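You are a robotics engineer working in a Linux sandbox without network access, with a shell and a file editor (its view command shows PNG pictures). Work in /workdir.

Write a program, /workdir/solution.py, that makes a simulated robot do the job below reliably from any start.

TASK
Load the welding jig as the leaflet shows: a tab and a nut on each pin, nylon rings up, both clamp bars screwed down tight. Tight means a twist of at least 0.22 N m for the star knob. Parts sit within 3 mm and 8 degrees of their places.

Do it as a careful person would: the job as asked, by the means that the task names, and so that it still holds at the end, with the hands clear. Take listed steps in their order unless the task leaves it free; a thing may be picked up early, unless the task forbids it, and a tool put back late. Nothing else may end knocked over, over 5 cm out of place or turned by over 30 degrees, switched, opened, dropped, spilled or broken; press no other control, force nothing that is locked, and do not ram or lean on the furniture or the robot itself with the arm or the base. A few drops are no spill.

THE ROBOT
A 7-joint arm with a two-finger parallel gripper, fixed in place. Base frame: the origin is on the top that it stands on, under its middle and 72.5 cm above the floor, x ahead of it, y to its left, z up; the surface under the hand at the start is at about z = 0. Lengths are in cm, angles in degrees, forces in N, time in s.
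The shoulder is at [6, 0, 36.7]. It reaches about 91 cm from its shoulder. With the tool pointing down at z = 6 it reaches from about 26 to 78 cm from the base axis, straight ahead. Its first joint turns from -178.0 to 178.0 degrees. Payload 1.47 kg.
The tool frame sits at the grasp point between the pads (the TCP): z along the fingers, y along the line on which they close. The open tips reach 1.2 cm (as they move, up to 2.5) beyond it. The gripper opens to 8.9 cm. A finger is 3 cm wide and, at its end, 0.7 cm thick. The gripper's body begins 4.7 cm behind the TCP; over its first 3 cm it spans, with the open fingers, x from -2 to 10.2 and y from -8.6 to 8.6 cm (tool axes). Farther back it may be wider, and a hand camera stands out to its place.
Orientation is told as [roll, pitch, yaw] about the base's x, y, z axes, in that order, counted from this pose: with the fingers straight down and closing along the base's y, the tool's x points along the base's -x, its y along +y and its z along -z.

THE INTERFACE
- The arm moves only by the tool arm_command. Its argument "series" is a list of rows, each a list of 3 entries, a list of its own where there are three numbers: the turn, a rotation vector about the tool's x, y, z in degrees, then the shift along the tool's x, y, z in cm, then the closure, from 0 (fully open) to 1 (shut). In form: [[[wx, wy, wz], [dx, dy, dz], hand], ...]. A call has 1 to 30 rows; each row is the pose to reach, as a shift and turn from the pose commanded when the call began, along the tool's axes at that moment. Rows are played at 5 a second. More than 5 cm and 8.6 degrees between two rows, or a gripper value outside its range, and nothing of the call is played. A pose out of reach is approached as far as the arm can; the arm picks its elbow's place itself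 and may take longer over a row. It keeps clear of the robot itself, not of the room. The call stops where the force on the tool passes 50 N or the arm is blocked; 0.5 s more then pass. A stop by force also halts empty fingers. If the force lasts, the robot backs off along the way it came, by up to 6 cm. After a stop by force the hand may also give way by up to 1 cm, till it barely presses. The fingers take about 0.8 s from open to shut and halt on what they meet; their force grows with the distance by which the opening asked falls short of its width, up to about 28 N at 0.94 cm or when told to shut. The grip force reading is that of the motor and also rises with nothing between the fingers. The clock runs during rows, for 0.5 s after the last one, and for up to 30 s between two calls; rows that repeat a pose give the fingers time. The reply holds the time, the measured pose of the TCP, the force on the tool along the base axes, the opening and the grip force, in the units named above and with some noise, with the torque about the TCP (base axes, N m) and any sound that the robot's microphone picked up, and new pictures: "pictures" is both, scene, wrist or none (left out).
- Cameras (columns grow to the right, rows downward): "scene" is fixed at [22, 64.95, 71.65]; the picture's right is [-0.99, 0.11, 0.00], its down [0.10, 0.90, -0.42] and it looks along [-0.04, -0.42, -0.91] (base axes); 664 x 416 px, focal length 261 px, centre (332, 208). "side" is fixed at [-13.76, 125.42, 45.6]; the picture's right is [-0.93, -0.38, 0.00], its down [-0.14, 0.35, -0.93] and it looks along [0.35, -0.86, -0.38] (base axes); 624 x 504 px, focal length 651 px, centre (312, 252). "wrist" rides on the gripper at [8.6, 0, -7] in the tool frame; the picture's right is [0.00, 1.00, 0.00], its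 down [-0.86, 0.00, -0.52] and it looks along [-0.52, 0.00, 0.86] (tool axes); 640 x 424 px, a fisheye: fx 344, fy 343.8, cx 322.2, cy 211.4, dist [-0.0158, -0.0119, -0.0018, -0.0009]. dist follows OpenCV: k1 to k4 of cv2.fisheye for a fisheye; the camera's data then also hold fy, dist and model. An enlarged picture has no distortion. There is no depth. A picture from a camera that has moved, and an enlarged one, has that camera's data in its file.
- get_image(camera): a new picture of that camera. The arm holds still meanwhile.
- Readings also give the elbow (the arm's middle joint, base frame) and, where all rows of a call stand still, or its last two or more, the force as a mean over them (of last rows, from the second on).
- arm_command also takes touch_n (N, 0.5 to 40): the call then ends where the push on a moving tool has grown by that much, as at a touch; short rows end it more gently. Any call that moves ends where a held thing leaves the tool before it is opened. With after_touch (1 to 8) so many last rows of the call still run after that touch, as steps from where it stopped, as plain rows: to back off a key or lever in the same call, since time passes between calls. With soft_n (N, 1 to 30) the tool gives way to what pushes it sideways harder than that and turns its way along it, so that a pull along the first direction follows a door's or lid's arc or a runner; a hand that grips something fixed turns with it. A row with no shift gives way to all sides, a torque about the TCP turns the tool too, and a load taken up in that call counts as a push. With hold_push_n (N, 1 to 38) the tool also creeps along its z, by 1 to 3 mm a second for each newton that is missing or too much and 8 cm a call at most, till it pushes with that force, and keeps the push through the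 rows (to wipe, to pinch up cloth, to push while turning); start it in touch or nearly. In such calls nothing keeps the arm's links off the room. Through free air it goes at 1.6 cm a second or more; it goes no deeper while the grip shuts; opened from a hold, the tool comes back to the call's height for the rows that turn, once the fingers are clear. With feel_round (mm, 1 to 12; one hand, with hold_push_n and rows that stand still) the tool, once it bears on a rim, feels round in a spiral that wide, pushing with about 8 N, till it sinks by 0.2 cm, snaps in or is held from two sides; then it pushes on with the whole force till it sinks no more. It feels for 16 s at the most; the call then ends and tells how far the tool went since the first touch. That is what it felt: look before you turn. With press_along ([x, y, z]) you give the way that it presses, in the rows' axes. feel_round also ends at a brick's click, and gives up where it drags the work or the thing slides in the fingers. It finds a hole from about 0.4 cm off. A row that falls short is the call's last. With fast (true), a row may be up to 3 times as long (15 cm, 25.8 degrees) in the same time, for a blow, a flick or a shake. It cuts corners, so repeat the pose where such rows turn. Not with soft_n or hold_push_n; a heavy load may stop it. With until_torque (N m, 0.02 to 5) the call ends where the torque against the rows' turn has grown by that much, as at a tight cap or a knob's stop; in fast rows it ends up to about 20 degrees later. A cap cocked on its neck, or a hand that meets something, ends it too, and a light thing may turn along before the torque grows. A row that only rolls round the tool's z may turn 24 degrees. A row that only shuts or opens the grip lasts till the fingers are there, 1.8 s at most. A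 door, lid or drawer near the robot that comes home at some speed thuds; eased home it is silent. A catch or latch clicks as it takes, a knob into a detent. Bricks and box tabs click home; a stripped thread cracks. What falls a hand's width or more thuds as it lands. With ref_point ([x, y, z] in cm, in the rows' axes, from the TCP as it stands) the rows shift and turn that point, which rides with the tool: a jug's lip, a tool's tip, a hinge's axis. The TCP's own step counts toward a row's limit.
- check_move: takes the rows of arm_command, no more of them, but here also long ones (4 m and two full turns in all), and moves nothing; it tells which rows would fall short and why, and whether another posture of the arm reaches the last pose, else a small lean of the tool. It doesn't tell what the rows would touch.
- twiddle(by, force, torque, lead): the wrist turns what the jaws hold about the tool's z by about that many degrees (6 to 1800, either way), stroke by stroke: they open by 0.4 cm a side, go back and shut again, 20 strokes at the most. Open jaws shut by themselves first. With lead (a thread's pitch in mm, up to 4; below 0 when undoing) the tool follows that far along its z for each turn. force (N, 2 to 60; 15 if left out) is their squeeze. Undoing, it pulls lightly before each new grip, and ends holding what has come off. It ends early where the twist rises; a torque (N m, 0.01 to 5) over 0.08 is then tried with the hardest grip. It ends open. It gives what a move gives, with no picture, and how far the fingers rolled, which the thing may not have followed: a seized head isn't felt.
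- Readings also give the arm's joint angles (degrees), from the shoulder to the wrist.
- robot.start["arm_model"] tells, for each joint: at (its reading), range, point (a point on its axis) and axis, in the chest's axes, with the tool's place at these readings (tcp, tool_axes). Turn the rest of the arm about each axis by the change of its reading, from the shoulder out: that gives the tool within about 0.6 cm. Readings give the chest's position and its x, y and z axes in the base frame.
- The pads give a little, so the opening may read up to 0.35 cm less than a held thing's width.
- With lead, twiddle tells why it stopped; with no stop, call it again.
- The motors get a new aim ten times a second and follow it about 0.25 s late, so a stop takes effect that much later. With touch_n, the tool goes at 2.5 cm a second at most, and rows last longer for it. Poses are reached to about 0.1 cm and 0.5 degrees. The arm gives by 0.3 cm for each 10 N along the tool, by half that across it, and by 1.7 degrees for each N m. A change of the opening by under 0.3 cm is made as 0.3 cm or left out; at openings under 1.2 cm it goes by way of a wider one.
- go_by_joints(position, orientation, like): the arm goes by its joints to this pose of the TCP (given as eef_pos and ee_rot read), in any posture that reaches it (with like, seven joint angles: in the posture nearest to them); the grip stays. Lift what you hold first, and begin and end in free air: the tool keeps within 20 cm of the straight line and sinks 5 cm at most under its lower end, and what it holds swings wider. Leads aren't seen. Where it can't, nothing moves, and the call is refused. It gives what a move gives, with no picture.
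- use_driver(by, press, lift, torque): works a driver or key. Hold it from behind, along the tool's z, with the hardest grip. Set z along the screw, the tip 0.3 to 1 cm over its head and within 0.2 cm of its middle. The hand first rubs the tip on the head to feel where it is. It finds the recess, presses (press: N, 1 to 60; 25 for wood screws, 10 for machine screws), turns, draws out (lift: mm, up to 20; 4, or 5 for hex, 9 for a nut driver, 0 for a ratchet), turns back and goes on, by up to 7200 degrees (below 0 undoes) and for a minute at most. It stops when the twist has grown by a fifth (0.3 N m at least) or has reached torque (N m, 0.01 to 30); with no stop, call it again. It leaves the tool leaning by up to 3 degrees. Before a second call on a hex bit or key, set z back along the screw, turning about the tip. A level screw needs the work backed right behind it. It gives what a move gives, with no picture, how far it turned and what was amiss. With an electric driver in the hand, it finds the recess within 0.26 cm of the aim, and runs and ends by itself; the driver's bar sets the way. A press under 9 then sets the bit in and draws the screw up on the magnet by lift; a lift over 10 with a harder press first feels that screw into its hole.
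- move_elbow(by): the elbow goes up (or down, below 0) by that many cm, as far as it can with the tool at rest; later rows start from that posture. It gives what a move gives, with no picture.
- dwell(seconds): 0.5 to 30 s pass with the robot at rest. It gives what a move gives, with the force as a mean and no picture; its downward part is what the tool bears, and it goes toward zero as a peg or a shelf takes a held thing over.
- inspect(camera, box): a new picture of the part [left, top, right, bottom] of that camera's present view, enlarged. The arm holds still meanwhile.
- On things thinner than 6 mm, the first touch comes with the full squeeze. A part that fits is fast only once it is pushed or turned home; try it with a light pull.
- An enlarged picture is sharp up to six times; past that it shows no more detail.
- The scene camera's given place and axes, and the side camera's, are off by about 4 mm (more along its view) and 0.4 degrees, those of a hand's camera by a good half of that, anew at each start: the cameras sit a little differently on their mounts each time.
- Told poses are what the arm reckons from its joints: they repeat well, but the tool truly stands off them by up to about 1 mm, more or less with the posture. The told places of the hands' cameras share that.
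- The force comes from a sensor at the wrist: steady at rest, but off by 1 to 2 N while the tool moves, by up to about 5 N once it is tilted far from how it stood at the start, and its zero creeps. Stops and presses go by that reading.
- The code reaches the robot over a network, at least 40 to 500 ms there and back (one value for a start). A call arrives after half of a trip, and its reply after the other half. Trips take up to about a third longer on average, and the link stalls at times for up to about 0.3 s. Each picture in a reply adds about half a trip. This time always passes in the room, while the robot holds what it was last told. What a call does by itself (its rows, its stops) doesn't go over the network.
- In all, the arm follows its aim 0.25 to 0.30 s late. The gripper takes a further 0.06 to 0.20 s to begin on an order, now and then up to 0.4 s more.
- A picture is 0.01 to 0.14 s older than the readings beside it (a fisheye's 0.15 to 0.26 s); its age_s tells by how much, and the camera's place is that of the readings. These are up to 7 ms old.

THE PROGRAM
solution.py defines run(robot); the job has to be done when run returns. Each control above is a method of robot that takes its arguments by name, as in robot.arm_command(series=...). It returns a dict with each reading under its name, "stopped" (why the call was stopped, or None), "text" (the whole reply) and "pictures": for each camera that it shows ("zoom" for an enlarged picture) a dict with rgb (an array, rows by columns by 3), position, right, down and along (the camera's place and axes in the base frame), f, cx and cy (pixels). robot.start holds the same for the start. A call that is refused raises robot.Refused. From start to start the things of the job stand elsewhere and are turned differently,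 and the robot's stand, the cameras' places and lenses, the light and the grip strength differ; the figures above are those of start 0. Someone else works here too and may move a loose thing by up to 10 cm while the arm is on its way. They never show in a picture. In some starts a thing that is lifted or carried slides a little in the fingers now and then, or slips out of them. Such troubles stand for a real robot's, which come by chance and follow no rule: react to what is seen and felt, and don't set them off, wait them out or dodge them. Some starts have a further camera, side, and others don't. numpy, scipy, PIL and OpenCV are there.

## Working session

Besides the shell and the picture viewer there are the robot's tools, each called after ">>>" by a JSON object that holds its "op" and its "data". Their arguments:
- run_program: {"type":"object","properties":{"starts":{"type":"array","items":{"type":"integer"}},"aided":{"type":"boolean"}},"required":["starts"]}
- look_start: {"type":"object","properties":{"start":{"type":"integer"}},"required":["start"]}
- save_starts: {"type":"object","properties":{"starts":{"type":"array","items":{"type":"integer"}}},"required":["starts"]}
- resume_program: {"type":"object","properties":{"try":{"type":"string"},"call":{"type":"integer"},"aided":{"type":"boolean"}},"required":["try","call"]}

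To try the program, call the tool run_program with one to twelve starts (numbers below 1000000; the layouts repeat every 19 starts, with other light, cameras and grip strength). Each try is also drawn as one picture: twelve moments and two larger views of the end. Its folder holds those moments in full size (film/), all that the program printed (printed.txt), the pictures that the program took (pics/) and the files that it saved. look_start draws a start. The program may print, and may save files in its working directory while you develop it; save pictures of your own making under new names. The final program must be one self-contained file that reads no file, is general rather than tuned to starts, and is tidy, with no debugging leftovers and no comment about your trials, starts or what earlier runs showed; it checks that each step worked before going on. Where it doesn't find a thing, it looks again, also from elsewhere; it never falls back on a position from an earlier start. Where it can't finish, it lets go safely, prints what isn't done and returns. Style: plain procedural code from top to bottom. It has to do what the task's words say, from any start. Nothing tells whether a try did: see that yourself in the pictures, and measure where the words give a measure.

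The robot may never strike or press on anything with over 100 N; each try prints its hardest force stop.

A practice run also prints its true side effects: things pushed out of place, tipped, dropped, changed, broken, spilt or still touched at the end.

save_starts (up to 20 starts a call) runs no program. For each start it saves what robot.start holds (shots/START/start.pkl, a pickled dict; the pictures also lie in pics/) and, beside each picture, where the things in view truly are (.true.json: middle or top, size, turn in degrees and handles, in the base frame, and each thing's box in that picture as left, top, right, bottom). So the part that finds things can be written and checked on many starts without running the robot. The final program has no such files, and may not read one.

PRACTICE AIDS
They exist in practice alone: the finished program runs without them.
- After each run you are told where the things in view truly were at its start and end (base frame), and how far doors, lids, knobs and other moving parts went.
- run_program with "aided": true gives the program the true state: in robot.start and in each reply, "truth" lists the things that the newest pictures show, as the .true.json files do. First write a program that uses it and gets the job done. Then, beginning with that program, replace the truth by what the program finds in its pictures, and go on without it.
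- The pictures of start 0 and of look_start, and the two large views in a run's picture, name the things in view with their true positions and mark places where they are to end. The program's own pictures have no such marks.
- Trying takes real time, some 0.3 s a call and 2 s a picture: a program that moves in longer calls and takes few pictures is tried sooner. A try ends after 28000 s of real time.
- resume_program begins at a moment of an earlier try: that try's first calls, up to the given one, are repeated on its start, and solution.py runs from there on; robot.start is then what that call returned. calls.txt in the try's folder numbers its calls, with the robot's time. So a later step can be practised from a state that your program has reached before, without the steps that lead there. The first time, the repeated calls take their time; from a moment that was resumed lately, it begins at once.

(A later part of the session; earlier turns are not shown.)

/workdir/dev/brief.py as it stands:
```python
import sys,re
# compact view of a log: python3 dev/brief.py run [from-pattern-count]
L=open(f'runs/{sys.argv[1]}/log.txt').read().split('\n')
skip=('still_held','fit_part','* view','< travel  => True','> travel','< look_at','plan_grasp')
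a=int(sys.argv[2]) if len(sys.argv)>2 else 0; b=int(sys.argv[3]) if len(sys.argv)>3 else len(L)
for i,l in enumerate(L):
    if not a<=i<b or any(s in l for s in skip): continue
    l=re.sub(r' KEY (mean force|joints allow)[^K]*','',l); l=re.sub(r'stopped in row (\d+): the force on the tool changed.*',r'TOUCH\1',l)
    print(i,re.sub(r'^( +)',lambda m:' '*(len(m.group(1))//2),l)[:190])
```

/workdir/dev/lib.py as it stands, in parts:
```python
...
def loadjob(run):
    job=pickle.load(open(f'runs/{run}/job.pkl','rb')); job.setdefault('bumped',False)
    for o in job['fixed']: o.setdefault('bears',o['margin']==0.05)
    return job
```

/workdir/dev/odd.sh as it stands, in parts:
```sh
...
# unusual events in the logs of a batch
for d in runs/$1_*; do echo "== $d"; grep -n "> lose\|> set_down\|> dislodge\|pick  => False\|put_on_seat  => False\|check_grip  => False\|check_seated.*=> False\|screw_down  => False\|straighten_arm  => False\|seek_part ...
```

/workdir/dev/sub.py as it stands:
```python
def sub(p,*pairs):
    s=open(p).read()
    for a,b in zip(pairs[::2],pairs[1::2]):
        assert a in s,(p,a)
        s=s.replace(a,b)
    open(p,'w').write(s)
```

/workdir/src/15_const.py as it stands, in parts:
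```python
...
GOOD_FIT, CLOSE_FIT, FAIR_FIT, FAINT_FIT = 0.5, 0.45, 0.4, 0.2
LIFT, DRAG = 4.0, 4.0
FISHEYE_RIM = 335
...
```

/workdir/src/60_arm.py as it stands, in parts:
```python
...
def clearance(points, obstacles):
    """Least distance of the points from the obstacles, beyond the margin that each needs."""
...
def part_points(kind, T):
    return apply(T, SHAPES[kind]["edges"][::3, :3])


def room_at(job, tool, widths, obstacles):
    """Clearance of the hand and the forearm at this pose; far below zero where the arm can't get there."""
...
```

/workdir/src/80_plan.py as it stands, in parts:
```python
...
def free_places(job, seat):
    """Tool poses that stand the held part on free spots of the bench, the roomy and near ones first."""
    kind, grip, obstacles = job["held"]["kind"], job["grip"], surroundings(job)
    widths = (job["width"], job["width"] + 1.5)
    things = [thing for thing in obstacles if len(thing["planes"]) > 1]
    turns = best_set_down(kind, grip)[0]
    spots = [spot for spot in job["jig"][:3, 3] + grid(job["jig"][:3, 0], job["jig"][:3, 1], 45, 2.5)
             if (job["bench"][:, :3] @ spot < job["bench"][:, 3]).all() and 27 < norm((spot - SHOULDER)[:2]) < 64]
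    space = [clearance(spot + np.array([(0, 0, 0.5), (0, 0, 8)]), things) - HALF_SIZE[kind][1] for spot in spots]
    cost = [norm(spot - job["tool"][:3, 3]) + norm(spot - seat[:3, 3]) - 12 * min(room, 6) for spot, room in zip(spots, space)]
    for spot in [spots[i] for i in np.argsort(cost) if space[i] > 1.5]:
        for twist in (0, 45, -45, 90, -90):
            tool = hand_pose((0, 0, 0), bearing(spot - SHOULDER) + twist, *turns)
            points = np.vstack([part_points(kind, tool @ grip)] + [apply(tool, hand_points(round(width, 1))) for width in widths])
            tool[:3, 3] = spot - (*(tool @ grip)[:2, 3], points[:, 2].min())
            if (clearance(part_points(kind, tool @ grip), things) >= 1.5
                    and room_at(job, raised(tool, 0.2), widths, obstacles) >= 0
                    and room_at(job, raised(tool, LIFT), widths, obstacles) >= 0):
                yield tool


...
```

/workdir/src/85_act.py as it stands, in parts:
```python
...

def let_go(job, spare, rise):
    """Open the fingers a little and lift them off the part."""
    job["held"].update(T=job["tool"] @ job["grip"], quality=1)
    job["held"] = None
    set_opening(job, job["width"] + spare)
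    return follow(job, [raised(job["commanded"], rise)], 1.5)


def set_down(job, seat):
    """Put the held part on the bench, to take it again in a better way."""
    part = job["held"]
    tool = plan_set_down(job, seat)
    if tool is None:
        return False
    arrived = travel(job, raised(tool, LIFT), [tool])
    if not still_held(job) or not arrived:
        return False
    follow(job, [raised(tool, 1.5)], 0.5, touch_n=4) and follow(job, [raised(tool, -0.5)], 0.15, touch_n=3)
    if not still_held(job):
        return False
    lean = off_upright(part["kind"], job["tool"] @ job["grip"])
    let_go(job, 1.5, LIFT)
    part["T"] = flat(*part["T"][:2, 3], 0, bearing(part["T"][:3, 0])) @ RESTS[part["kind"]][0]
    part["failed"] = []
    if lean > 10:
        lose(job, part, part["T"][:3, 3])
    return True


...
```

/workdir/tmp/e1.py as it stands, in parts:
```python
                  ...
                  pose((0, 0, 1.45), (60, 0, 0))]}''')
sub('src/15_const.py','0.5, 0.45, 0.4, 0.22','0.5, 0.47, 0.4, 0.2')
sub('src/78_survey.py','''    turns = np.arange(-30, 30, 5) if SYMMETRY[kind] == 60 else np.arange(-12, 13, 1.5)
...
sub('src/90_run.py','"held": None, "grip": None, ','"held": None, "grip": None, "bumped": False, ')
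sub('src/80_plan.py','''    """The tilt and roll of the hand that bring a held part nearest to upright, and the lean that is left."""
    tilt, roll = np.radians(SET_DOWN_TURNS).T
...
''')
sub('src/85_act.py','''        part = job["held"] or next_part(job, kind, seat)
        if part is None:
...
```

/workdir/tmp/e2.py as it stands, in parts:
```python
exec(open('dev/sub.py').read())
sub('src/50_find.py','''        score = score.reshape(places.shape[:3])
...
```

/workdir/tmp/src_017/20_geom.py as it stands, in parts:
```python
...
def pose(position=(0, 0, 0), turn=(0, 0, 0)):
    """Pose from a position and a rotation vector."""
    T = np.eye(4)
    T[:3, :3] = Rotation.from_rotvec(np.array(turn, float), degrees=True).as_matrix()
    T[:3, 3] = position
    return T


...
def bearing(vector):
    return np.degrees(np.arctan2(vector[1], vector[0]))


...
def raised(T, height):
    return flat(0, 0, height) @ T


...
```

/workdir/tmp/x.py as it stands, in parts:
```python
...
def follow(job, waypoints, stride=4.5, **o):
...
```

>>> {"op": "run_program", "data": {"starts": [25,26,28,29,32,33], "aided": true}}

```text
start 25: the program ran to its end; ended at 2877 s after 1379 calls; force stops 0; side effects: none; picture: runs/020_start25/film.png
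truly, at the start (base frame, cm): strap tab middle [68.9, 30.2, 2.3], turned -31.0 degrees; nylon insert nut middle [47.9, 1.2, 0.6], turned -23.0 degrees; strap tab middle [76.6, 25.2, 2.3], turned -36.0 degrees; nylon insert nut middle [35.4, 15.0, 0.6], turned -170.0 degrees; strap tab middle [64.5, 23.6, 2.3], turned -34.0 degrees; nylon insert nut middle [51.5, -2.7, 0.6], turned 66.0 degrees; strap tab middle [72.2, 18.5, 2.3], turned -30.0 degrees; nylon insert nut middle [23.8, -10.0, 0.6], turned 115.0 degrees; clamp bar middle [18.6, -21.4, 0.7], turned 43.0 degrees; clamp bar middle [33.8, -18.6, 0.7], turned -152.0 degrees; star knob middle [27.0, -28.1, 1.4], turned -43.0 degrees; star knob middle [39.0, -7.1, 1.4], turned 37.0 degrees; leaflet middle [61.2, -14.0, 13.3], turned -141.0 degrees
truly, at the end (base frame, cm): strap tab middle [38.2, 3.6, 3.1], turned -46.0 degrees; nylon insert nut middle [32.6, -2.1, 4.0], turned -76.0 degrees; strap tab middle [32.5, -2.1, 3.1], turned -45.0 degrees; nylon insert nut middle [50.2, 15.6, 4.0], turned -135.0 degrees; strap tab middle [50.2, 15.6, 3.1], turned -44.0 degrees; nylon insert nut middle [44.6, 10.0, 4.0], turned 105.0 degrees; strap tab middle [44.5, 10.0, 3.1], turned -45.0 degrees; nylon insert nut middle [38.2, 3.5, 4.0], turned -135.0 degrees; clamp bar middle [29.7, -15.3, 0.9], turned -35.0 degrees; clamp bar middle [48.8, 11.3, 4.1], turned -135.0 degrees; star knob middle [27.0, -28.1, 1.4], turned -43.0 degrees; star knob middle [37.2, -18.2, 1.4], turned -10.0 degrees; leaflet middle [61.2, -14.0, 13.3], turned -141.0 degrees; carton of torch cups middle [35.7, -47.0, 4.5], turned -139.0 degrees
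Not done: the bar at 8.5 cm along the jig isn't in place.
clock 2877.1 views 262

start 26: the program ran to its end; ended at 2336 s after 954 calls; force stops 0; side effects: none; picture: runs/020_start26/film.png
truly, at the start (base frame, cm): strap tab middle [54.8, 24.0, 2.3], turned -47.0 degrees; nylon insert nut middle [21.0, -26.5, 0.6], turned -84.0 degrees; strap tab middle [60.8, 17.1, 2.3], turned -52.0 degrees; nylon insert nut middle [30.9, -33.1, 0.6], turned 178.0 degrees; strap tab middle [48.7, 18.8, 2.3], turned -50.0 degrees; nylon insert nut middle [27.7, 5.4, 0.6], turned 121.0 degrees; strap tab middle [54.7, 11.9, 2.3], turned -46.0 degrees; nylon insert nut middle [20.0, -16.2, 0.6], turned 34.0 degrees; clamp bar middle [45.0, -11.0, 0.7], turned -126.0 degrees; clamp bar middle [13.4, -26.7, 0.7], turned 141.0 degrees; star knob middle [8.3, -39.0, 1.4], turned -115.0 degrees; star knob middle [31.2, -18.7, 1.4], turned 157.0 degrees; leaflet middle [57.9, -18.8, 13.3], turned -140.0 degrees; parts board middle [54.7, 17.9, 1.0], turned -139.0 degrees
truly, at the end (base frame, cm): strap tab middle [25.4, -9.2, 3.1], turned -44.0 degrees; nylon insert nut middle [25.4, -9.2, 4.0], turned -134.0 degrees; strap tab middle [31.1, -3.5, 3.1], turned -45.0 degrees; nylon insert nut middle [31.2, -3.5, 4.0], turned -134.0 degrees; strap tab middle [43.1, 8.5, 3.1], turned -45.0 degrees; nylon insert nut middle [43.1, 8.5, 4.0], turned 166.0 degrees; strap tab middle [37.4, 2.9, 3.1], turned -45.0 degrees; nylon insert nut middle [37.5, 2.8, 4.0], turned -75.0 degrees; clamp bar middle [41.7, 4.3, 4.1], turned -135.0 degrees; clamp bar middle [29.7, -7.9, 4.1], turned -135.0 degrees; star knob middle [29.7, -7.8, 6.9], turned -54.0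 degrees; star knob middle [41.8, 4.2, 6.9], turned -114.0 degrees; leaflet middle [60.4, -19.9, 13.3], turned -137.0 degrees; parts board middle [54.8, 18.0, 1.0], turned -139.0 degrees
The jig is loaded and both knobs are tight.
clock 2336.0 views 195

start 28: the program ran to its end; ended at 3108 s after 1280 calls; force stops 0; side effects: none; picture: runs/020_start28/film.png
truly, at the start (base frame, cm): strap tab middle [25.3, 68.5, 2.3], turned 0.0 degrees; nylon insert nut middle [32.3, 14.5, 0.6], turned -2.0 degrees; strap tab middle [34.5, 68.2, 2.3], turned -5.0 degrees; nylon insert nut middle [39.5, 22.3, 0.6], turned 46.0 degrees; strap tab middle [24.9, 60.5, 2.3], turned -3.0 degrees; nylon insert nut middle [11.4, 37.4, 0.6], turned -36.0 degrees; strap tab middle [34.1, 60.2, 2.3], turned 1.0 degrees; nylon insert nut middle [34.3, 27.2, 0.6], turned -41.0 degrees; clamp bar middle [21.8, 0.1, 0.7], turned -110.0 degrees; clamp bar middle [34.1, 4.6, 0.7], turned 103.0 degrees; star knob middle [45.1, 0.3, 1.4], turned -37.0 degrees; star knob middle [39.2, 35.1, 1.4], turned 132.0 degrees; leaflet middle [55.3, 33.4, 13.3], turned -84.0 degrees; parts board middle [29.7, 64.4, 1.0], turned -92.0 degrees
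truly, at the end (base frame, cm): strap tab middle [24.5, 29.4, 3.1], turned 0.0 degrees; nylon insert nut middle [24.6, 29.5, 4.0], turned 29.0 degrees; strap tab middle [24.5, 21.5, 3.1], turned 0.0 degrees; nylon insert nut middle [24.5, 38.5, 4.0], turned 90.0 degrees; strap tab middle [24.6, 46.5, 3.1], turned 0.0 degrees; nylon insert nut middle [24.6, 21.5, 4.0], turned 90.0 degrees; strap tab middle [24.6, 38.5, 3.1], turned 0.0 degrees; nylon insert nut middle [24.6, 46.5, 4.0], turned -29.0 degrees; clamp bar middle [21.8, 0.1, 0.7], turned -110.0 degrees; clamp bar middle [40.2, 23.0, 0.9], turned -145.0 degrees; star knob middle [45.1, 0.3, 1.4], turned -37.0 degrees; star knob middle [36.0, 39.6, 1.8], turned 146.0 degrees; leaflet middle [55.3, 33.4, 13.3], turned -84.0 degrees; carton of torch cups middle [58.5, -8.0, 4.5], turned -94.0 degrees; parts board middle [29.7, 64.4, 1.0], turned -92.0 degrees
Not done: the bar at -8.5 cm along the jig isn't in place.
clock 3107.8 views 269

start 29: the program ran to its end; ended at 4671 s after 1702 calls; force stops 1, the hardest at 50 N; side effects: none; picture: runs/020_start29/film.png
truly, at the start (base frame, cm): strap tab middle [21.9, 54.2, 2.3], turned -26.0 degrees; nylon insert nut middle [35.4, 11.0, 0.6], turned 120.0 degrees; strap tab middle [30.0, 49.8, 2.3], turned -31.0 degrees; nylon insert nut middle [15.4, -19.0, 0.6], turned 137.0 degrees; strap tab middle [18.1, 47.1, 2.3], turned -29.0 degrees; nylon insert nut middle [39.3, 10.3, 0.6], turned 178.0 degrees; strap tab middle [26.2, 42.8, 2.3], turned -25.0 degrees; nylon insert nut middle [33.8, 17.2, 0.6], turned -163.0 degrees; clamp bar middle [28.2, -32.5, 0.7], turned 82.0 degrees; clamp bar middle [38.5, -3.0, 0.7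], turned -91.0 degrees; star knob middle [32.2, -17.2, 1.4], turned 178.0 degrees; star knob middle [40.9, -14.5, 1.4], turned -148.0 degrees; leaflet middle [55.0, 15.2, 13.3], turned -83.0 degrees
truly, at the end (base frame, cm): strap tab middle [24.5, 1.5, 3.1], turned -179.0 degrees; nylon insert nut middle [24.5, 1.5, 4.0], turned 30.0 degrees; strap tab middle [24.5, 9.5, 3.1], turned -4.0 degrees; nylon insert nut middle [24.5, 9.5, 4.0], turned -151.0 degrees; strap tab middle [24.5, 18.5, 3.1], turned 1.0 degrees; nylon insert nut middle [24.6, 18.5, 4.0], turned -90.0 degrees; strap tab middle [24.5, 26.5, 3.1], turned -3.0 degrees; nylon insert nut middle [24.6, 26.5, 4.0], turned -149.0 degrees; clamp bar middle [26.6, 5.5, 4.1], turned 91.0 degrees; clamp bar middle [26.6, 22.5, 4.1], turned 90.0 degrees; star knob middle [26.6, 22.5, 6.9], turned -90.0 degrees; star knob middle [53.2, -10.6, 1.4], turned -105.0 degrees; carton of torch cups middle [58.5, -28.0, 4.5], turned -94.0 degrees
Not done: the knob at 8.5 cm along the jig isn't in place.
clock 4670.9 views 401

start 32: the program ran to its end; ended at 3065 s after 1535 calls; force stops 0; side effects: none; picture: runs/020_start32/film.png
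truly, at the start (base frame, cm): strap tab middle [59.7, 47.5, 2.3], turned -22.0 degrees; nylon insert nut middle [38.3, -5.4, 0.6], turned -43.0 degrees; strap tab middle [68.2, 43.8, 2.3], turned -27.0 degrees; nylon insert nut middle [38.6, 23.4, 0.6], turned -47.0 degrees; strap tab middle [56.5, 40.1, 2.3], turned -25.0 degrees; nylon insert nut middle [44.6, -5.0, 0.6], turned 153.0 degrees; strap tab middle [65.0, 36.4, 2.3], turned -21.0 degrees; nylon insert nut middle [17.7, -21.5, 0.6], turned 41.0 degrees; clamp bar middle [21.2, -1.3, 0.7], turned -159.0 degrees; clamp bar middle [56.3, 6.2, 0.7], turned -133.0 degrees; star knob middle [31.8, -5.3, 1.4], turned 129.0 degrees; star knob middle [34.6, -23.7, 1.4], turned 146.0 degrees
truly, at the end (base frame, cm): strap tab middle [45.2, 10.6, 3.1], turned -45.0 degrees; nylon insert nut middle [45.3, 10.6, 4.0], turned 105.0 degrees; strap tab middle [39.7, 4.9, 3.1], turned -45.0 degrees; nylon insert nut middle [57.3, 22.6, 4.0], turned 45.0 degrees; strap tab middle [51.6, 16.9, 3.1], turned -45.0 degrees; nylon insert nut middle [51.6, 16.9, 4.0], turned 165.0 degrees; strap tab middle [57.3, 22.6, 3.1], turned -43.0 degrees; nylon insert nut middle [39.6, 5.0, 4.0], turned 109.0 degrees; clamp bar middle [32.9, 14.8, 0.9], turned -149.0 degrees; clamp bar middle [55.9, 18.5, 4.1], turned -135.0 degrees; star knob middle [31.8, -5.3, 1.4], turned 129.0 degrees; star knob middle [34.6, -23.7, 1.4], turned 146.0 degrees; leaflet middle [67.3, -5.4, 13.3], turned -137.0 degrees; parts board middle [62.4, 41.9, 1.0], turned -114.0 degrees
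Not done: the bar at 8.5 cm along the jig isn't in place.
clock 3065.2 views 290

start 33: the program ran to its end; ended at 1900 s after 871 calls; force stops 0; side effects: none; picture: runs/020_start33/film.png
truly, at the start (base frame, cm): strap tab middle [5.4, 23.8, 2.3], turned 89.0 degrees; nylon insert nut middle [71.6, 19.0, 0.6], turned -4.0 degrees; strap tab middle [5.9, 33.0, 2.3], turned 84.0 degrees; nylon insert nut middle [29.6, 13.9, 0.6], turned 108.0 degrees; strap tab middle [13.4, 23.4, 2.3], turned 86.0 degrees; nylon insert nut middle [41.5, 35.7, 0.6], turned -39.0 degrees; strap tab middle [13.9, 32.6, 2.3], turned 90.0 degrees; nylon insert nut middle [80.3, 28.1, 0.6], turned -38.0 degrees; clamp bar middle [60.7, 30.9, 0.7], turned 4.0 degrees; clamp bar middle [74.5, 11.9, 0.7], turned -148.0 degrees; star knob middle [47.8, 35.9, 1.4], turned -19.0 degrees; star knob middle [54.2, 36.2, 1.4], turned 49.0 degrees; parts board middle [9.6, 28.2, 1.0], turned -3.0 degrees; leaflet middle [36.4, 54.8, 13.3], turned -9.0 degrees
truly, at the end (base frame, cm): strap tab middle [48.5, 24.5, 3.1], turned 90.0 degrees; nylon insert nut middle [40.5, 24.5, 4.0], turned 0.0 degrees; strap tab middle [40.5, 24.5, 3.1], turned 90.0 degrees; nylon insert nut middle [23.6, 24.5, 4.0], turned -180.0 degrees; strap tab middle [23.5, 24.5, 3.1], turned 90.0 degrees; nylon insert nut middle [31.6, 24.5, 4.0], turned 0.0 degrees; strap tab middle [31.5, 24.5, 3.1], turned 90.0 degrees; nylon insert nut middle [48.6, 24.5, 4.0], turned 1.0 degrees; clamp bar middle [27.5, 26.6, 4.1], turned 0.0 degrees; clamp bar middle [44.4, 26.5, 4.1], turned 180.0 degrees; star knob middle [27.5, 26.5, 6.9], turned -20.0 degrees; star knob middle [44.5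, 26.5, 6.9], turned 120.0 degrees; leaflet middle [36.3, 54.8, 13.3], turned -9.0 degrees; parts board middle [9.6, 28.2, 1.0], turned -3.0 degrees
The jig is loaded and both knobs are tight.
clock 1899.8 views 195
```

```bash
cd /workdir; for s in 25 28 32 29; do echo == $s; grep -n "INJECTED\|< fill\|seek_part  =>\|> dislodge\|set_down  =>\|pick  => \|put_on_seat  =>" runs/020_start$s/log.txt | sed -E 's/^([0-9]+): */\1 /; s/ \([0-9.]+s\)//' | cut -c1-44 | tail -22 | tr '\n' ';'; echo; done; n=$(grep -n "> pick" runs/020_start32/log.txt | tail -2 | head -1 | cut -d: -f1);  python3 dev/brief.py 020_start32 $((n-1)) $((n+90)) | grep -v "look_at\|w8.8\|search_spot\|check " | cut -c1-200;  sed -n $((n+1))p runs/020_start32/log.txt
```

```text
== 25
2229 < pick  => True;2288 < seek_part  => True;2290 < set_down  => True;2306 < pick  => True;2366 < seek_part  => True;2368 < set_down  => True;2391 < pick  => True;2450 < seek_part  => True;2452 < set_down  => True;2468 < pick  => True;2527 < seek_part  => True;2529 < set_down  => True;2545 < pick  => True;2604 < seek_part  => True;2606 < set_down  => True;2622 < pick  => True;2681 < seek_part  => True;2683 < set_down  => True;2699 < pick  => True;2758 < seek_part  => True;2760 < set_down  => True;2761 < fill  => None;
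== 28
2214 < set_down  => True;2230 < pick  => True;2289 < seek_part  => True;2291 < set_down  => True;2314 < pick  => True;2373 < seek_part  => True;2375 < set_down  => True;2398 < pick  => True;2457 < seek_part  => True;2459 < set_down  => True;2482 < pick  => True;2541 < seek_part  => True;2543 < set_down  => True;2613 < seek_part  => True;2616 < pick  => False;2632 < pick  => True;2691 < seek_part  => True;2693 < set_down  => True;2709 < pick  => True;2768 < seek_part  => True;2770 < set_down  => True;2771 < fill  => None;
== 32
2552 < pick  => True;2611 < seek_part  => True;2613 < set_down  => True;2629 < pick  => True;2688 < seek_part  => True;2690 < set_down  => True;2706 < pick  => True;2765 < seek_part  => True;2767 < set_down  => True;2783 < pick  => True;2842 < seek_part  => True;2844 < set_down  => True;2860 < pick  => True;2919 < seek_part  => True;2921 < set_down  => True;2937 < pick  => True;2996 < seek_part  => True;2998 < set_down  => True;3014 < pick  => True;3073 < seek_part  => True;3075 < set_down  => True;3076 < fill  => None;
== 29
2054 < seek_part  => True;2057 < put_on_seat  => False;2073 < pick  => True ;2095 < put_on_seat  => True ;2098 < fill  => <knob [26.50 22.44 6.81 | az;2102 < pick  => False;2105 < pick  => False;2108 < pick  => False;2109 > dislodge <knob [52.96 -10.53 1.44 | a;2177 < seek_part  => True;2182 < pick  => False;2185 < pick  => False;2188 < pick  => False;2189 > dislodge <knob [53.07 -10.55 1.44 | a;2255 < seek_part  => True;2260 < pick  => False;2263 < pick  => False;2266 < pick  => False;2267 > dislodge <knob [53.14 -10.65 1.46 | a;2897 < seek_part  => False;3694 < seek_part  => False;3695 < fill  => None;
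2921  > pick <bar [33.53 15.11 0.90 | az 30.2 lean 90.0]> [43.78 6.40 4.10 | az -135.0 lean 0.0]
2924    . t2895 [33.48 15.12 7.20 | az 30.1 lean 0.1] w3.00 F [0.2, -1.0, -0.9] M [0.14, 0.03, 0.02] J [3, 12, 19, 159, -22, 10, 15]  g0
2928   - look_again <bar [33.53 15.11 0.90 | az 30.2 lean 90.0]> => True 
2930   . t2898 [32.93 14.83 7.14 | az 30.1 lean 0.1] w3.00 F [0.2, -0.8, -0.9] M [0.11, 0.02, 0.02] J [3, 11, 19, 160, -22, 9, 15]  g0
2931   . t2899 [32.97 14.80 5.16 | az 30.2 lean 0.1] w3.00 F [0.4, -0.8, -0.8] M [0.12, 0.05, 0.02] J [10, 16, 10, 158, -30, 5, 21]  g0
2932   . t2901 [32.94 14.82 3.13 | az 30.1 lean 0.1] w3.00 F [0.3, -0.9, -0.9] M [0.13, 0.03, 0.03] J [18, 21, 2, 157, -34, 1, 24]  g0
2933   . t2902 [32.94 14.82 3.13 | az 30.6 lean 0.1] w1.41 F [0.1, -1.5, 0.0] M [0.17, -0.08, 0.01] J [18, 21, 2, 157, -34, 1, 24]  g28
2934   . t2905 [32.90 14.78 7.19 | az 30.6 lean 0.1] w1.41 F [0.3, -0.9, -3.0] M [0.14, 0.04, 0.02] J [3, 11, 19, 160, -23, 9, 14]  g28
2936  < pick  => True (2.6s)
2937  > set_down [43.78 6.40 4.10 | az -135.0 lean 0.0]
2938   - plan_set_down [43.78 6.40 4.10 | az -135.0 lean 0.0] => [31.63 17.01 3.27 | az 30.6 lean 45.0] 
2940    . t2908 [31.60 17.04 7.29 | az 30.6 lean 45.1] w1.41 F [0.7, -1.3, -1.9] M [0.16, 0.12, 0.03] J [47, 23, 8, 142, -57, 54, 77]  g28
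2943   . t2910 [31.64 17.03 4.76 | az 30.6 lean 45.1] w1.41 F [0.7, -1.3, -2.2] M [0.14, 0.08, 0.04] J [48, 29, 7, 140, -59, 53, 80]  g28
2944   . t2913 [31.67 16.98 2.75 | az 30.5 lean 45.1] w1.41 F [0.9, -1.2, -1.9] M [0.15, 0.13, 0.01] J [48, 33, 6, 139, -61, 51, 82]  g28
2946   . t2915 [31.66 16.96 2.79 | az 30.5 lean 45.2] w2.88 F [2.3, -1.9, 2.5] M [0.12, 0.08, 0.0] J [48, 33, 6, 139, -61, 51, 82]  g0
2947   . t2916 [31.58 16.98 6.74 | az 30.6 lean 45.1] w2.88 F [1.0, -0.9, 0.1] M [0.09, 0.12, -0.02] J [47, 25, 8, 142, -57, 54, 77]  g0
2948   > lose <bar [32.48 15.61 0.70 | az 30.3 lean 0.0]> [32.48 15.61  0.7 ]
2949    . t2918 [31.63 16.93 9.76 | az 30.6 lean 45.1] w3.67 F [0.6, -1.3, 0.3] M [0.15, 0.09, 0.03] J [47, 18, 9, 144, -54, 56, 73]  g0
2950    > seek_part bar [32.48 15.61  0.  ]
2971      - locate bar (view278, view279, view280) [32.48 15.61  2.  ] 4 => ((0.72, [33.00 14.70 0.89 | az 30.9 lean 89.8]), (0.59, [32.39 14.34 0.89 | az 30.9 lean 89.8]), (0.37, [33.04 14.56 0.
2993      - locate bar (view281, view282, view283) [33.  14.7  2. ] 2 => ((0.67, [33.52 15.02 0.88 | az 30.9 lean 89.9]), (0.67, [33.52 15.02 0.88 | az 30.9 lean 89.9]), (0.66, [32.66 14.50 0.88 
2995    < seek_part  => True (22.7s)
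2996   < lose  => None (22.7s)
2997  < set_down  => True (23.0s)
2998  > pick <bar [33.52 15.02 0.90 | az 30.9 lean 90.0]> [43.78 6.40 4.10 | az -135.0 lean 0.0]
3001    . t2982 [33.55 15.03 7.19 | az 30.8 lean 0.1] w2.96 F [0.0, -0.7, -0.9] M [0.1, 0.0, 0.02] J [30, 11, -1, 159, 1, 9, -3]  g0
3005   - look_again <bar [33.52 15.02 0.90 | az 30.9 lean 90.0]> => True 
3007   . t2984 [32.98 14.69 7.16 | az 30.8 lean 0.0] w2.92 F [0.0, -0.9, -1.0] M [0.12, -0.01, 0.02] J [30, 10, -1, 161, 1, 8, -3]  g0
3008   . t2986 [32.91 14.74 5.14 | az 30.8 lean 0.1] w2.92 F [0.1, -0.6, -0.9] M [0.09, 0.01, 0.03] J [30, 15, 0, 160, 2, 4, -3]  g0
3009   . t2987 [32.99 14.81 3.14 | az 30.8 lean 0.1] w2.92 F [0.2, -0.9, -1.1] M [0.12, 0.02, 0.02] J [29, 21, 0, 158, 2, 0, -3]  g0
3010   . t2989 [32.99 14.80 3.14 | az 31.3 lean 0.0] w1.41 F [-0.4, -1.0, 0.2] M [0.17, -0.17, 0.02] J [29, 21, 0, 158, 2, 0, -4]  g28
3011   . t2991 [32.89 14.67 7.13 | az 31.3 lean 0.1] w1.41 F [-0.1, -0.8, -3.2] M [0.11, -0.03, 0.02] J [30, 10, -1, 161, 1, 8, -3]  g28
    - plan_grasp <bar [33.53 15.11 0.90 | az 30.2 lean 90.0]> [43.78 6.40 4.10 | az -135.0 lean 0.0] => {tool: [33.53 15.11 3.15 | az 30.2 lean 0.0], cost: 222.17, width: 1.40, grip: [0.00 0.00 2.25 | az -0.0 lean 90.0], square: True, spread: 1.40, opening: 3.00, hover: [33.53 15.11 7.15 | az 30.2 lean 0.0], exit: ([33.53 15.11 3.15 | az 30.2 lean 0.0], [33.53 15.11 7.15 | az 30.2 lean 0.0]), direct: False} (1.1s)
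```

```bash
cd /workdir && cat > tmp/e3.py <<'E'
exec(open('dev/sub.py').read())
sub('src/85_act.py','''def let_go(job, spare, rise):
    """Open the fingers a little and lift them off the part."""''','''def let_go(job, spare, rise, back=0):
    """Open the fingers a little, draw them back along themselves, and lift them off the part."""''',
'''    return follow(job, [raised(job["commanded"], rise)], 1.5)
''','''    drawn = job["commanded"] @ pose((0, 0, -back))
    return follow(job, [drawn, raised(drawn, rise)], 1.5 if back == 0 else 0.6)
''','''    let_go(job, 1.5, LIFT)
''','''    let_go(job, 1.5, 2, DRAW_BACK)
''')
sub('src/15_const.py','LIFT, DRAG = 4.0, 4.0','LIFT, DRAG, DRAW_BACK = 4.0, 4.0, 3.0')
sub('src/80_plan.py','''            if (clearance(part_points(kind, tool @ grip), things) >= 1.5
                    and room_at(job, raised(tool, 0.2), widths, obstacles) >= 0
                    and room_at(job, raised(tool, LIFT), widths, obstacles) >= 0):
''','''            passed = (raised(tool, 0.2), raised(tool, LIFT), tool @ pose((0, 0, -DRAW_BACK)))
            if clearance(part_points(kind, tool @ grip), things) >= 1.5 and all(room_at(job, T, widths, obstacles) >= 0 for T in passed):
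''')
E
python3 tmp/e3.py; grep -n "INJECTED\|limit at\|> lose" runs/020_start29/log.txt | tail -12 | cut -c1-250;  sed -n 2099,2112p runs/020_start29/log.txt | cut -c1-200; grep -n "locate" runs/020_start29/log.txt | awk -F: '$1>2109 && $1<2180' | cut -c1-150
cat > tmp/t22.py <<'E'
exec(open('dev/lib.py').read())
job=loadjob('020_start29')
for o in job['fixed']:
    print(o['margin'],o['own'],len(o['planes']),round(clearance(np.array([[53.1,-10.6,1.4]]),[o]),1))
print(job['leaflet'][:3,3],bearing(job['leaflet'][:3,0]),job['misses'][-1])
E
python3 tmp/t22.py
```

```text
966:    > lose <nut [26.03 13.42 2.20 | az 39.8 lean 0.0]> [22.03 13.42  2.2 ]
1089:    > lose <nut [37.02 28.99 0.60 | az -136.4 lean 0.0]> [37.02 28.99  0.6 ]
1167:    > lose <nut [36.96 31.47 0.60 | az 45.6 lean 0.0]> [36.96 31.47  0.6 ]
1274:    > lose <bar [38.41 -3.09 0.70 | az 89.6 lean 0.0]> [38.37 -3.01  3.81]
1383:    > lose <bar [28.21 -32.54 0.70 | az 82.6 lean 0.0]> [ 28.11 -32.56   2.96]
1455:      INJECTED DROP bar [12.79  2.23  7.76]
1458:    > lose <bar [28.17 -32.49 0.70 | az 83.5 lean 0.0]> [26.73  1.16  7.76]
1572:      INJECTED DROP knob [-0.73  4.95  7.84]
1575:    > lose <knob [40.90 -14.56 1.35 | az 32.2 lean 0.0]> [29.43 14.68  7.84]
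2121:    > lose <knob [52.96 -10.53 1.44 | az 122.3 lean 59.1]> [ 49.2  -11.89   1.44]
2199:    > lose <knob [53.07 -10.55 1.44 | az 122.8 lean 59.1]> [ 49.32 -11.92   1.44]
2277:    > lose <knob [53.14 -10.65 1.46 | az 121.7 lean 58.2]> [ 49.39 -12.01   1.46]
> fill knob [26.54 5.45 6.85 | az -89.9 lean 0.0]
  > pick <knob [52.96 -10.53 1.44 | az 122.3 lean 59.1]> [26.54 5.45 6.85 | az -89.9 lean 0.0]
    - plan_grasp <knob [52.96 -10.53 1.44 | az 122.3 lean 59.1]> [26.54 5.45 6.85 | az -89.9 lean 0.0] => None (12.8s)
  < pick  => False (12.8s)
  > pick <knob [52.96 -10.53 1.44 | az 122.3 lean 59.1]> [26.54 5.45 6.85 | az -89.9 lean 0.0]
    - plan_grasp <knob [52.96 -10.53 1.44 | az 122.3 lean 59.1]> [26.54 5.45 6.85 | az -89.9 lean 0.0] => None (12.2s)
  < pick  => False (12.2s)
  > pick <knob [52.96 -10.53 1.44 | az 122.3 lean 59.1]> [26.54 5.45 6.85 | az -89.9 lean 0.0]
    - plan_grasp <knob [52.96 -10.53 1.44 | az 122.3 lean 59.1]> [26.54 5.45 6.85 | az -89.9 lean 0.0] => None (12.4s)
  < pick  => False (12.4s)
  > dislodge <knob [52.96 -10.53 1.44 | az 122.3 lean 59.1]>
    - plan_drag <knob [52.96 -10.53 1.44 | az 122.3 lean 59.1]> => ([52.03 -10.32 6.27 | az -12.6 lean 45.0], [-3.76 -1.37  0.  ]) 
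    > travel [52.03 -10.32 10.27 | az -12.6 lean 45.0] ([52.03 -10.32 6.27 | az -12.6 lean 45.0], [48.27 -11.68 6.27 | az -12.6 lean 45.0])
      > straighten_arm 
2143:          - locate knob (view224, view225, view226) [ 49.2  -11.89   2.  ] 4 => ((0.25, [53.25 -11.65 1.48 | az -136.6 lean 56.4]), (0.24, [53.43
2175:          - locate knob (view227, view228, view229) [ 53.25 -11.65   2.  ] 2 => ((0.71, [53.07 -10.55 1.36 | az 122.8 lean 59.1]), (0.70, [53.07 
0.4 True 14 42.0
0.5 True 6 38.6
1.0 True 14 40.5
2.0 True 10 58.7
0.35 False 7 3.0
0 False 1 16.3
0.05 False 6 44.4
0.05 False 6 55.4
0.05 False 6 55.4
0.05 False 6 46.2
0.05 False 6 46.2
0.9 False 20 3.1
0.9 False 14 53.1
[45.59 13.51  0.  ] -82.84280978458249 [[ -0.52  -0.5    0.69  53.14]
 [  0.85  -0.19   0.5  -10.65]
 [ -0.12   0.84   0.53   1.46]
 [  0.     0.     0.     1.  ]]
```

View /workdir/runs/020_start29/film.png

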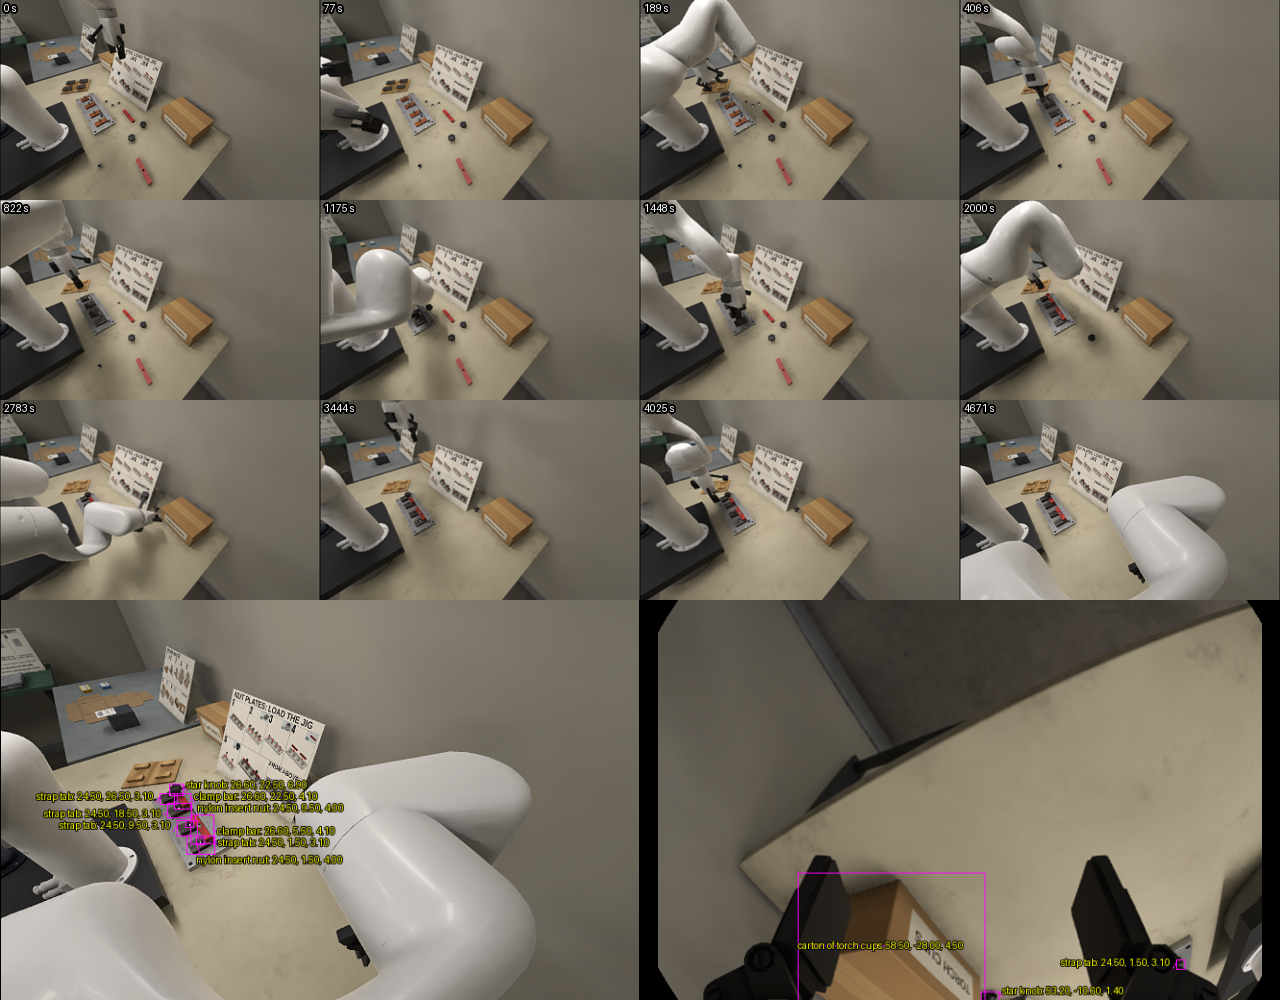

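```bash
cd /workdir && sed -n 2112,2121p runs/020_start29/log.txt | sed -E 's/^ *//' | cut -c1-220; sed -n 2190,2199p runs/020_start29/log.txt | sed -E 's/^ *//'| cut -c1-200; n=$(grep -n "its limit" runs/020_start29/log.txt | head -1 | cut -d: -f1); echo $n; python3 dev/brief.py 020_start29 $((n-14)) $((n+10)) | cut -c1-200
```

```text
> straighten_arm 
. t2527 [33.04 32.15 36.08 | az 49.9 lean 0.2] w0.00 F [-0.7, 0.7, -0.8] M [-0.12, -0.13, 0.0] J [5, -14, 40, 122, 10, 68, -8]  g22
. t2529 [32.93 32.15 36.75 | az 49.9 lean 1.0] w0.00 F [-0.6, 0.7, -1.0] M [-0.12, -0.12, 0.0] J [27, -12, 20, 122, 5, 68, -4]  g23
. t2531 [32.96 32.15 35.93 | az 49.8 lean 0.2] w0.00 F [-0.7, 0.8, -0.9] M [-0.12, -0.14, 0.0] J [48, -10, 1, 123, 0, 67, 0]  g23
< straighten_arm  => True 
. t2536 [52.24 -10.31 10.46 | az -11.9 lean 45.2] w0.00 F [-1.6, 0.2, -0.9] M [-0.02, -0.24, -0.01] J [5, 37, -19, 151, -8, -53, 14]  g23
< travel  => True (1.1s)
. t2540 [52.24 -10.25 6.25 | az -12.4 lean 45.2] w0.00 F [-1.7, 0.2, -0.8] M [-0.02, -0.24, 0.01] J [4, 47, -17, 147, -6, -58, 15] stopped in row 16: the force on the tool changed by as much as was asked; the commanded p
. t2544 [48.62 -11.62 2.79 | az -12.4 lean 45.6] w0.00 F [0.2, 1.4, 2.8] M [0.01, -0.29, 0.0] J [0, 57, -16, 146, -7, -69, 15]  g22
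> lose <knob [52.96 -10.53 1.44 | az 122.3 lean 59.1]> [ 49.2  -11.89   1.44]
- plan_drag <knob [53.07 -10.55 1.44 | az 122.8 lean 59.1]> => ([52.14 -10.34 6.27 | az -12.6 lean 45.0], [-3.76 -1.37  0.  ]) 
> travel [52.14 -10.34 10.27 | az -12.6 lean 45.0] ([52.14 -10.34 6.27 | az -12.6 lean 45.0], [48.38 -11.71 6.27 | az -12.6 lean 45.0])
> straighten_arm 
. t2645 [42.41 -20.97 35.95 | az -30.1 lean 0.1] w0.00 F [-0.6, 0.8, -1.0] M [-0.13, -0.12, -0.01] J [-33, -10, 3, 122, 0, 67, 0]  g22
< straighten_arm  => True 
. t2649 [52.16 -10.33 10.24 | az -12.7 lean 44.9] w0.00 F [-1.7, 0.3, -0.8] M [-0.04, -0.25, -0.01] J [2, 37, -16, 151, -6, -53, 12]  g22
< travel  => True 
. t2653 [52.17 -10.32 6.12 | az -12.8 lean 44.9] w0.00 F [-1.7, 0.1, -0.6] M [-0.02, -0.23, 0.01] J [1, 47, -14, 147, -5, -58, 13] stopped in row 16: the force on the tool changed by as much as was as
. t2657 [48.50 -11.60 2.78 | az -12.8 lean 45.3] w0.00 F [-0.1, 1.2, 2.8] M [-0.01, -0.31, 0.02] J [-1, 56, -14, 147, -7, -68, 13]  g22
> lose <knob [53.07 -10.55 1.44 | az 122.8 lean 59.1]> [ 49.32 -11.92   1.44]
899
885 > fill nut [24.50 1.44 4.00 | az -89.9 lean 0.0]
886  > pick <nut [26.11 13.11 2.20 | az 40.0 lean 0.0]> [24.50 1.44 4.00 | az -89.9 lean 0.0]
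888  < pick  => False (29.3s)
889  > pick <nut [26.11 13.11 2.20 | az 40.0 lean 0.0]> [24.50 1.44 4.00 | az -89.9 lean 0.0]
891  < pick  => False (29.2s)
892  > dislodge <nut [26.11 13.11 2.20 | az 40.0 lean 0.0]>
893   - plan_drag <nut [26.11 13.11 2.20 | az 40.0 lean 0.0]> => ([26.11 13.11 5.23 | az 93.1 lean 0.0], [-3.76  1.37  0.  ]) 
895    . t1002 [26.10 13.07 9.26 | az 93.0 lean 0.3] w0.00 F [-0.7, 0.4, -0.4] M [-0.07, -0.13, 0.0] J [104, -23, -91, 169, -68, 25, -14]  g23
897   . t1006 [26.12 13.08 5.21 | az 92.9 lean 0.2] w0.00 F [-0.6, 0.7, -0.3] M [-0.08, -0.08, 0.0] J [131, -29, -121, 163, -89, 24, 2] TOUCH16
898   . t1008 [26.03 13.03 5.18 | az 93.0 lean 0.2] w0.00 F [-2.9, -6.0, 20.3] M [-0.26, -0.08, 0.02] J [131, -29, -121, 163, -89, 24, 2] stopped in row 5: the force on the tool passed its limit
899   > lose <nut [26.11 13.11 2.20 | az 40.0 lean 0.0]> [22.35 14.48  2.2 ]
900    . t1010 [26.08 13.03 8.13 | az 93.0 lean 0.2] w0.80 F [-0.8, 0.6, -0.7] M [-0.1, -0.14, -0.01] J [114, -20, -102, 168, -70, 21, -11]  g0
901    > seek_part nut [22.35 14.48  0.  ]
902     > search_spot nut [22.35 14.48  0.  ] 4 0
903      > look_at [22.35 14.48  2.  ] 18.80 10 [  0  20 -20] slanted=True
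905        . t1014 [22.60 14.68 12.40 | az 41.4 lean 9.2] w8.87 F [-0.4, 0.6, -0.6] M [-0.11, -0.06, 0.01] J [97, -27, -67, 168, -42, 41, 29]  g0
```

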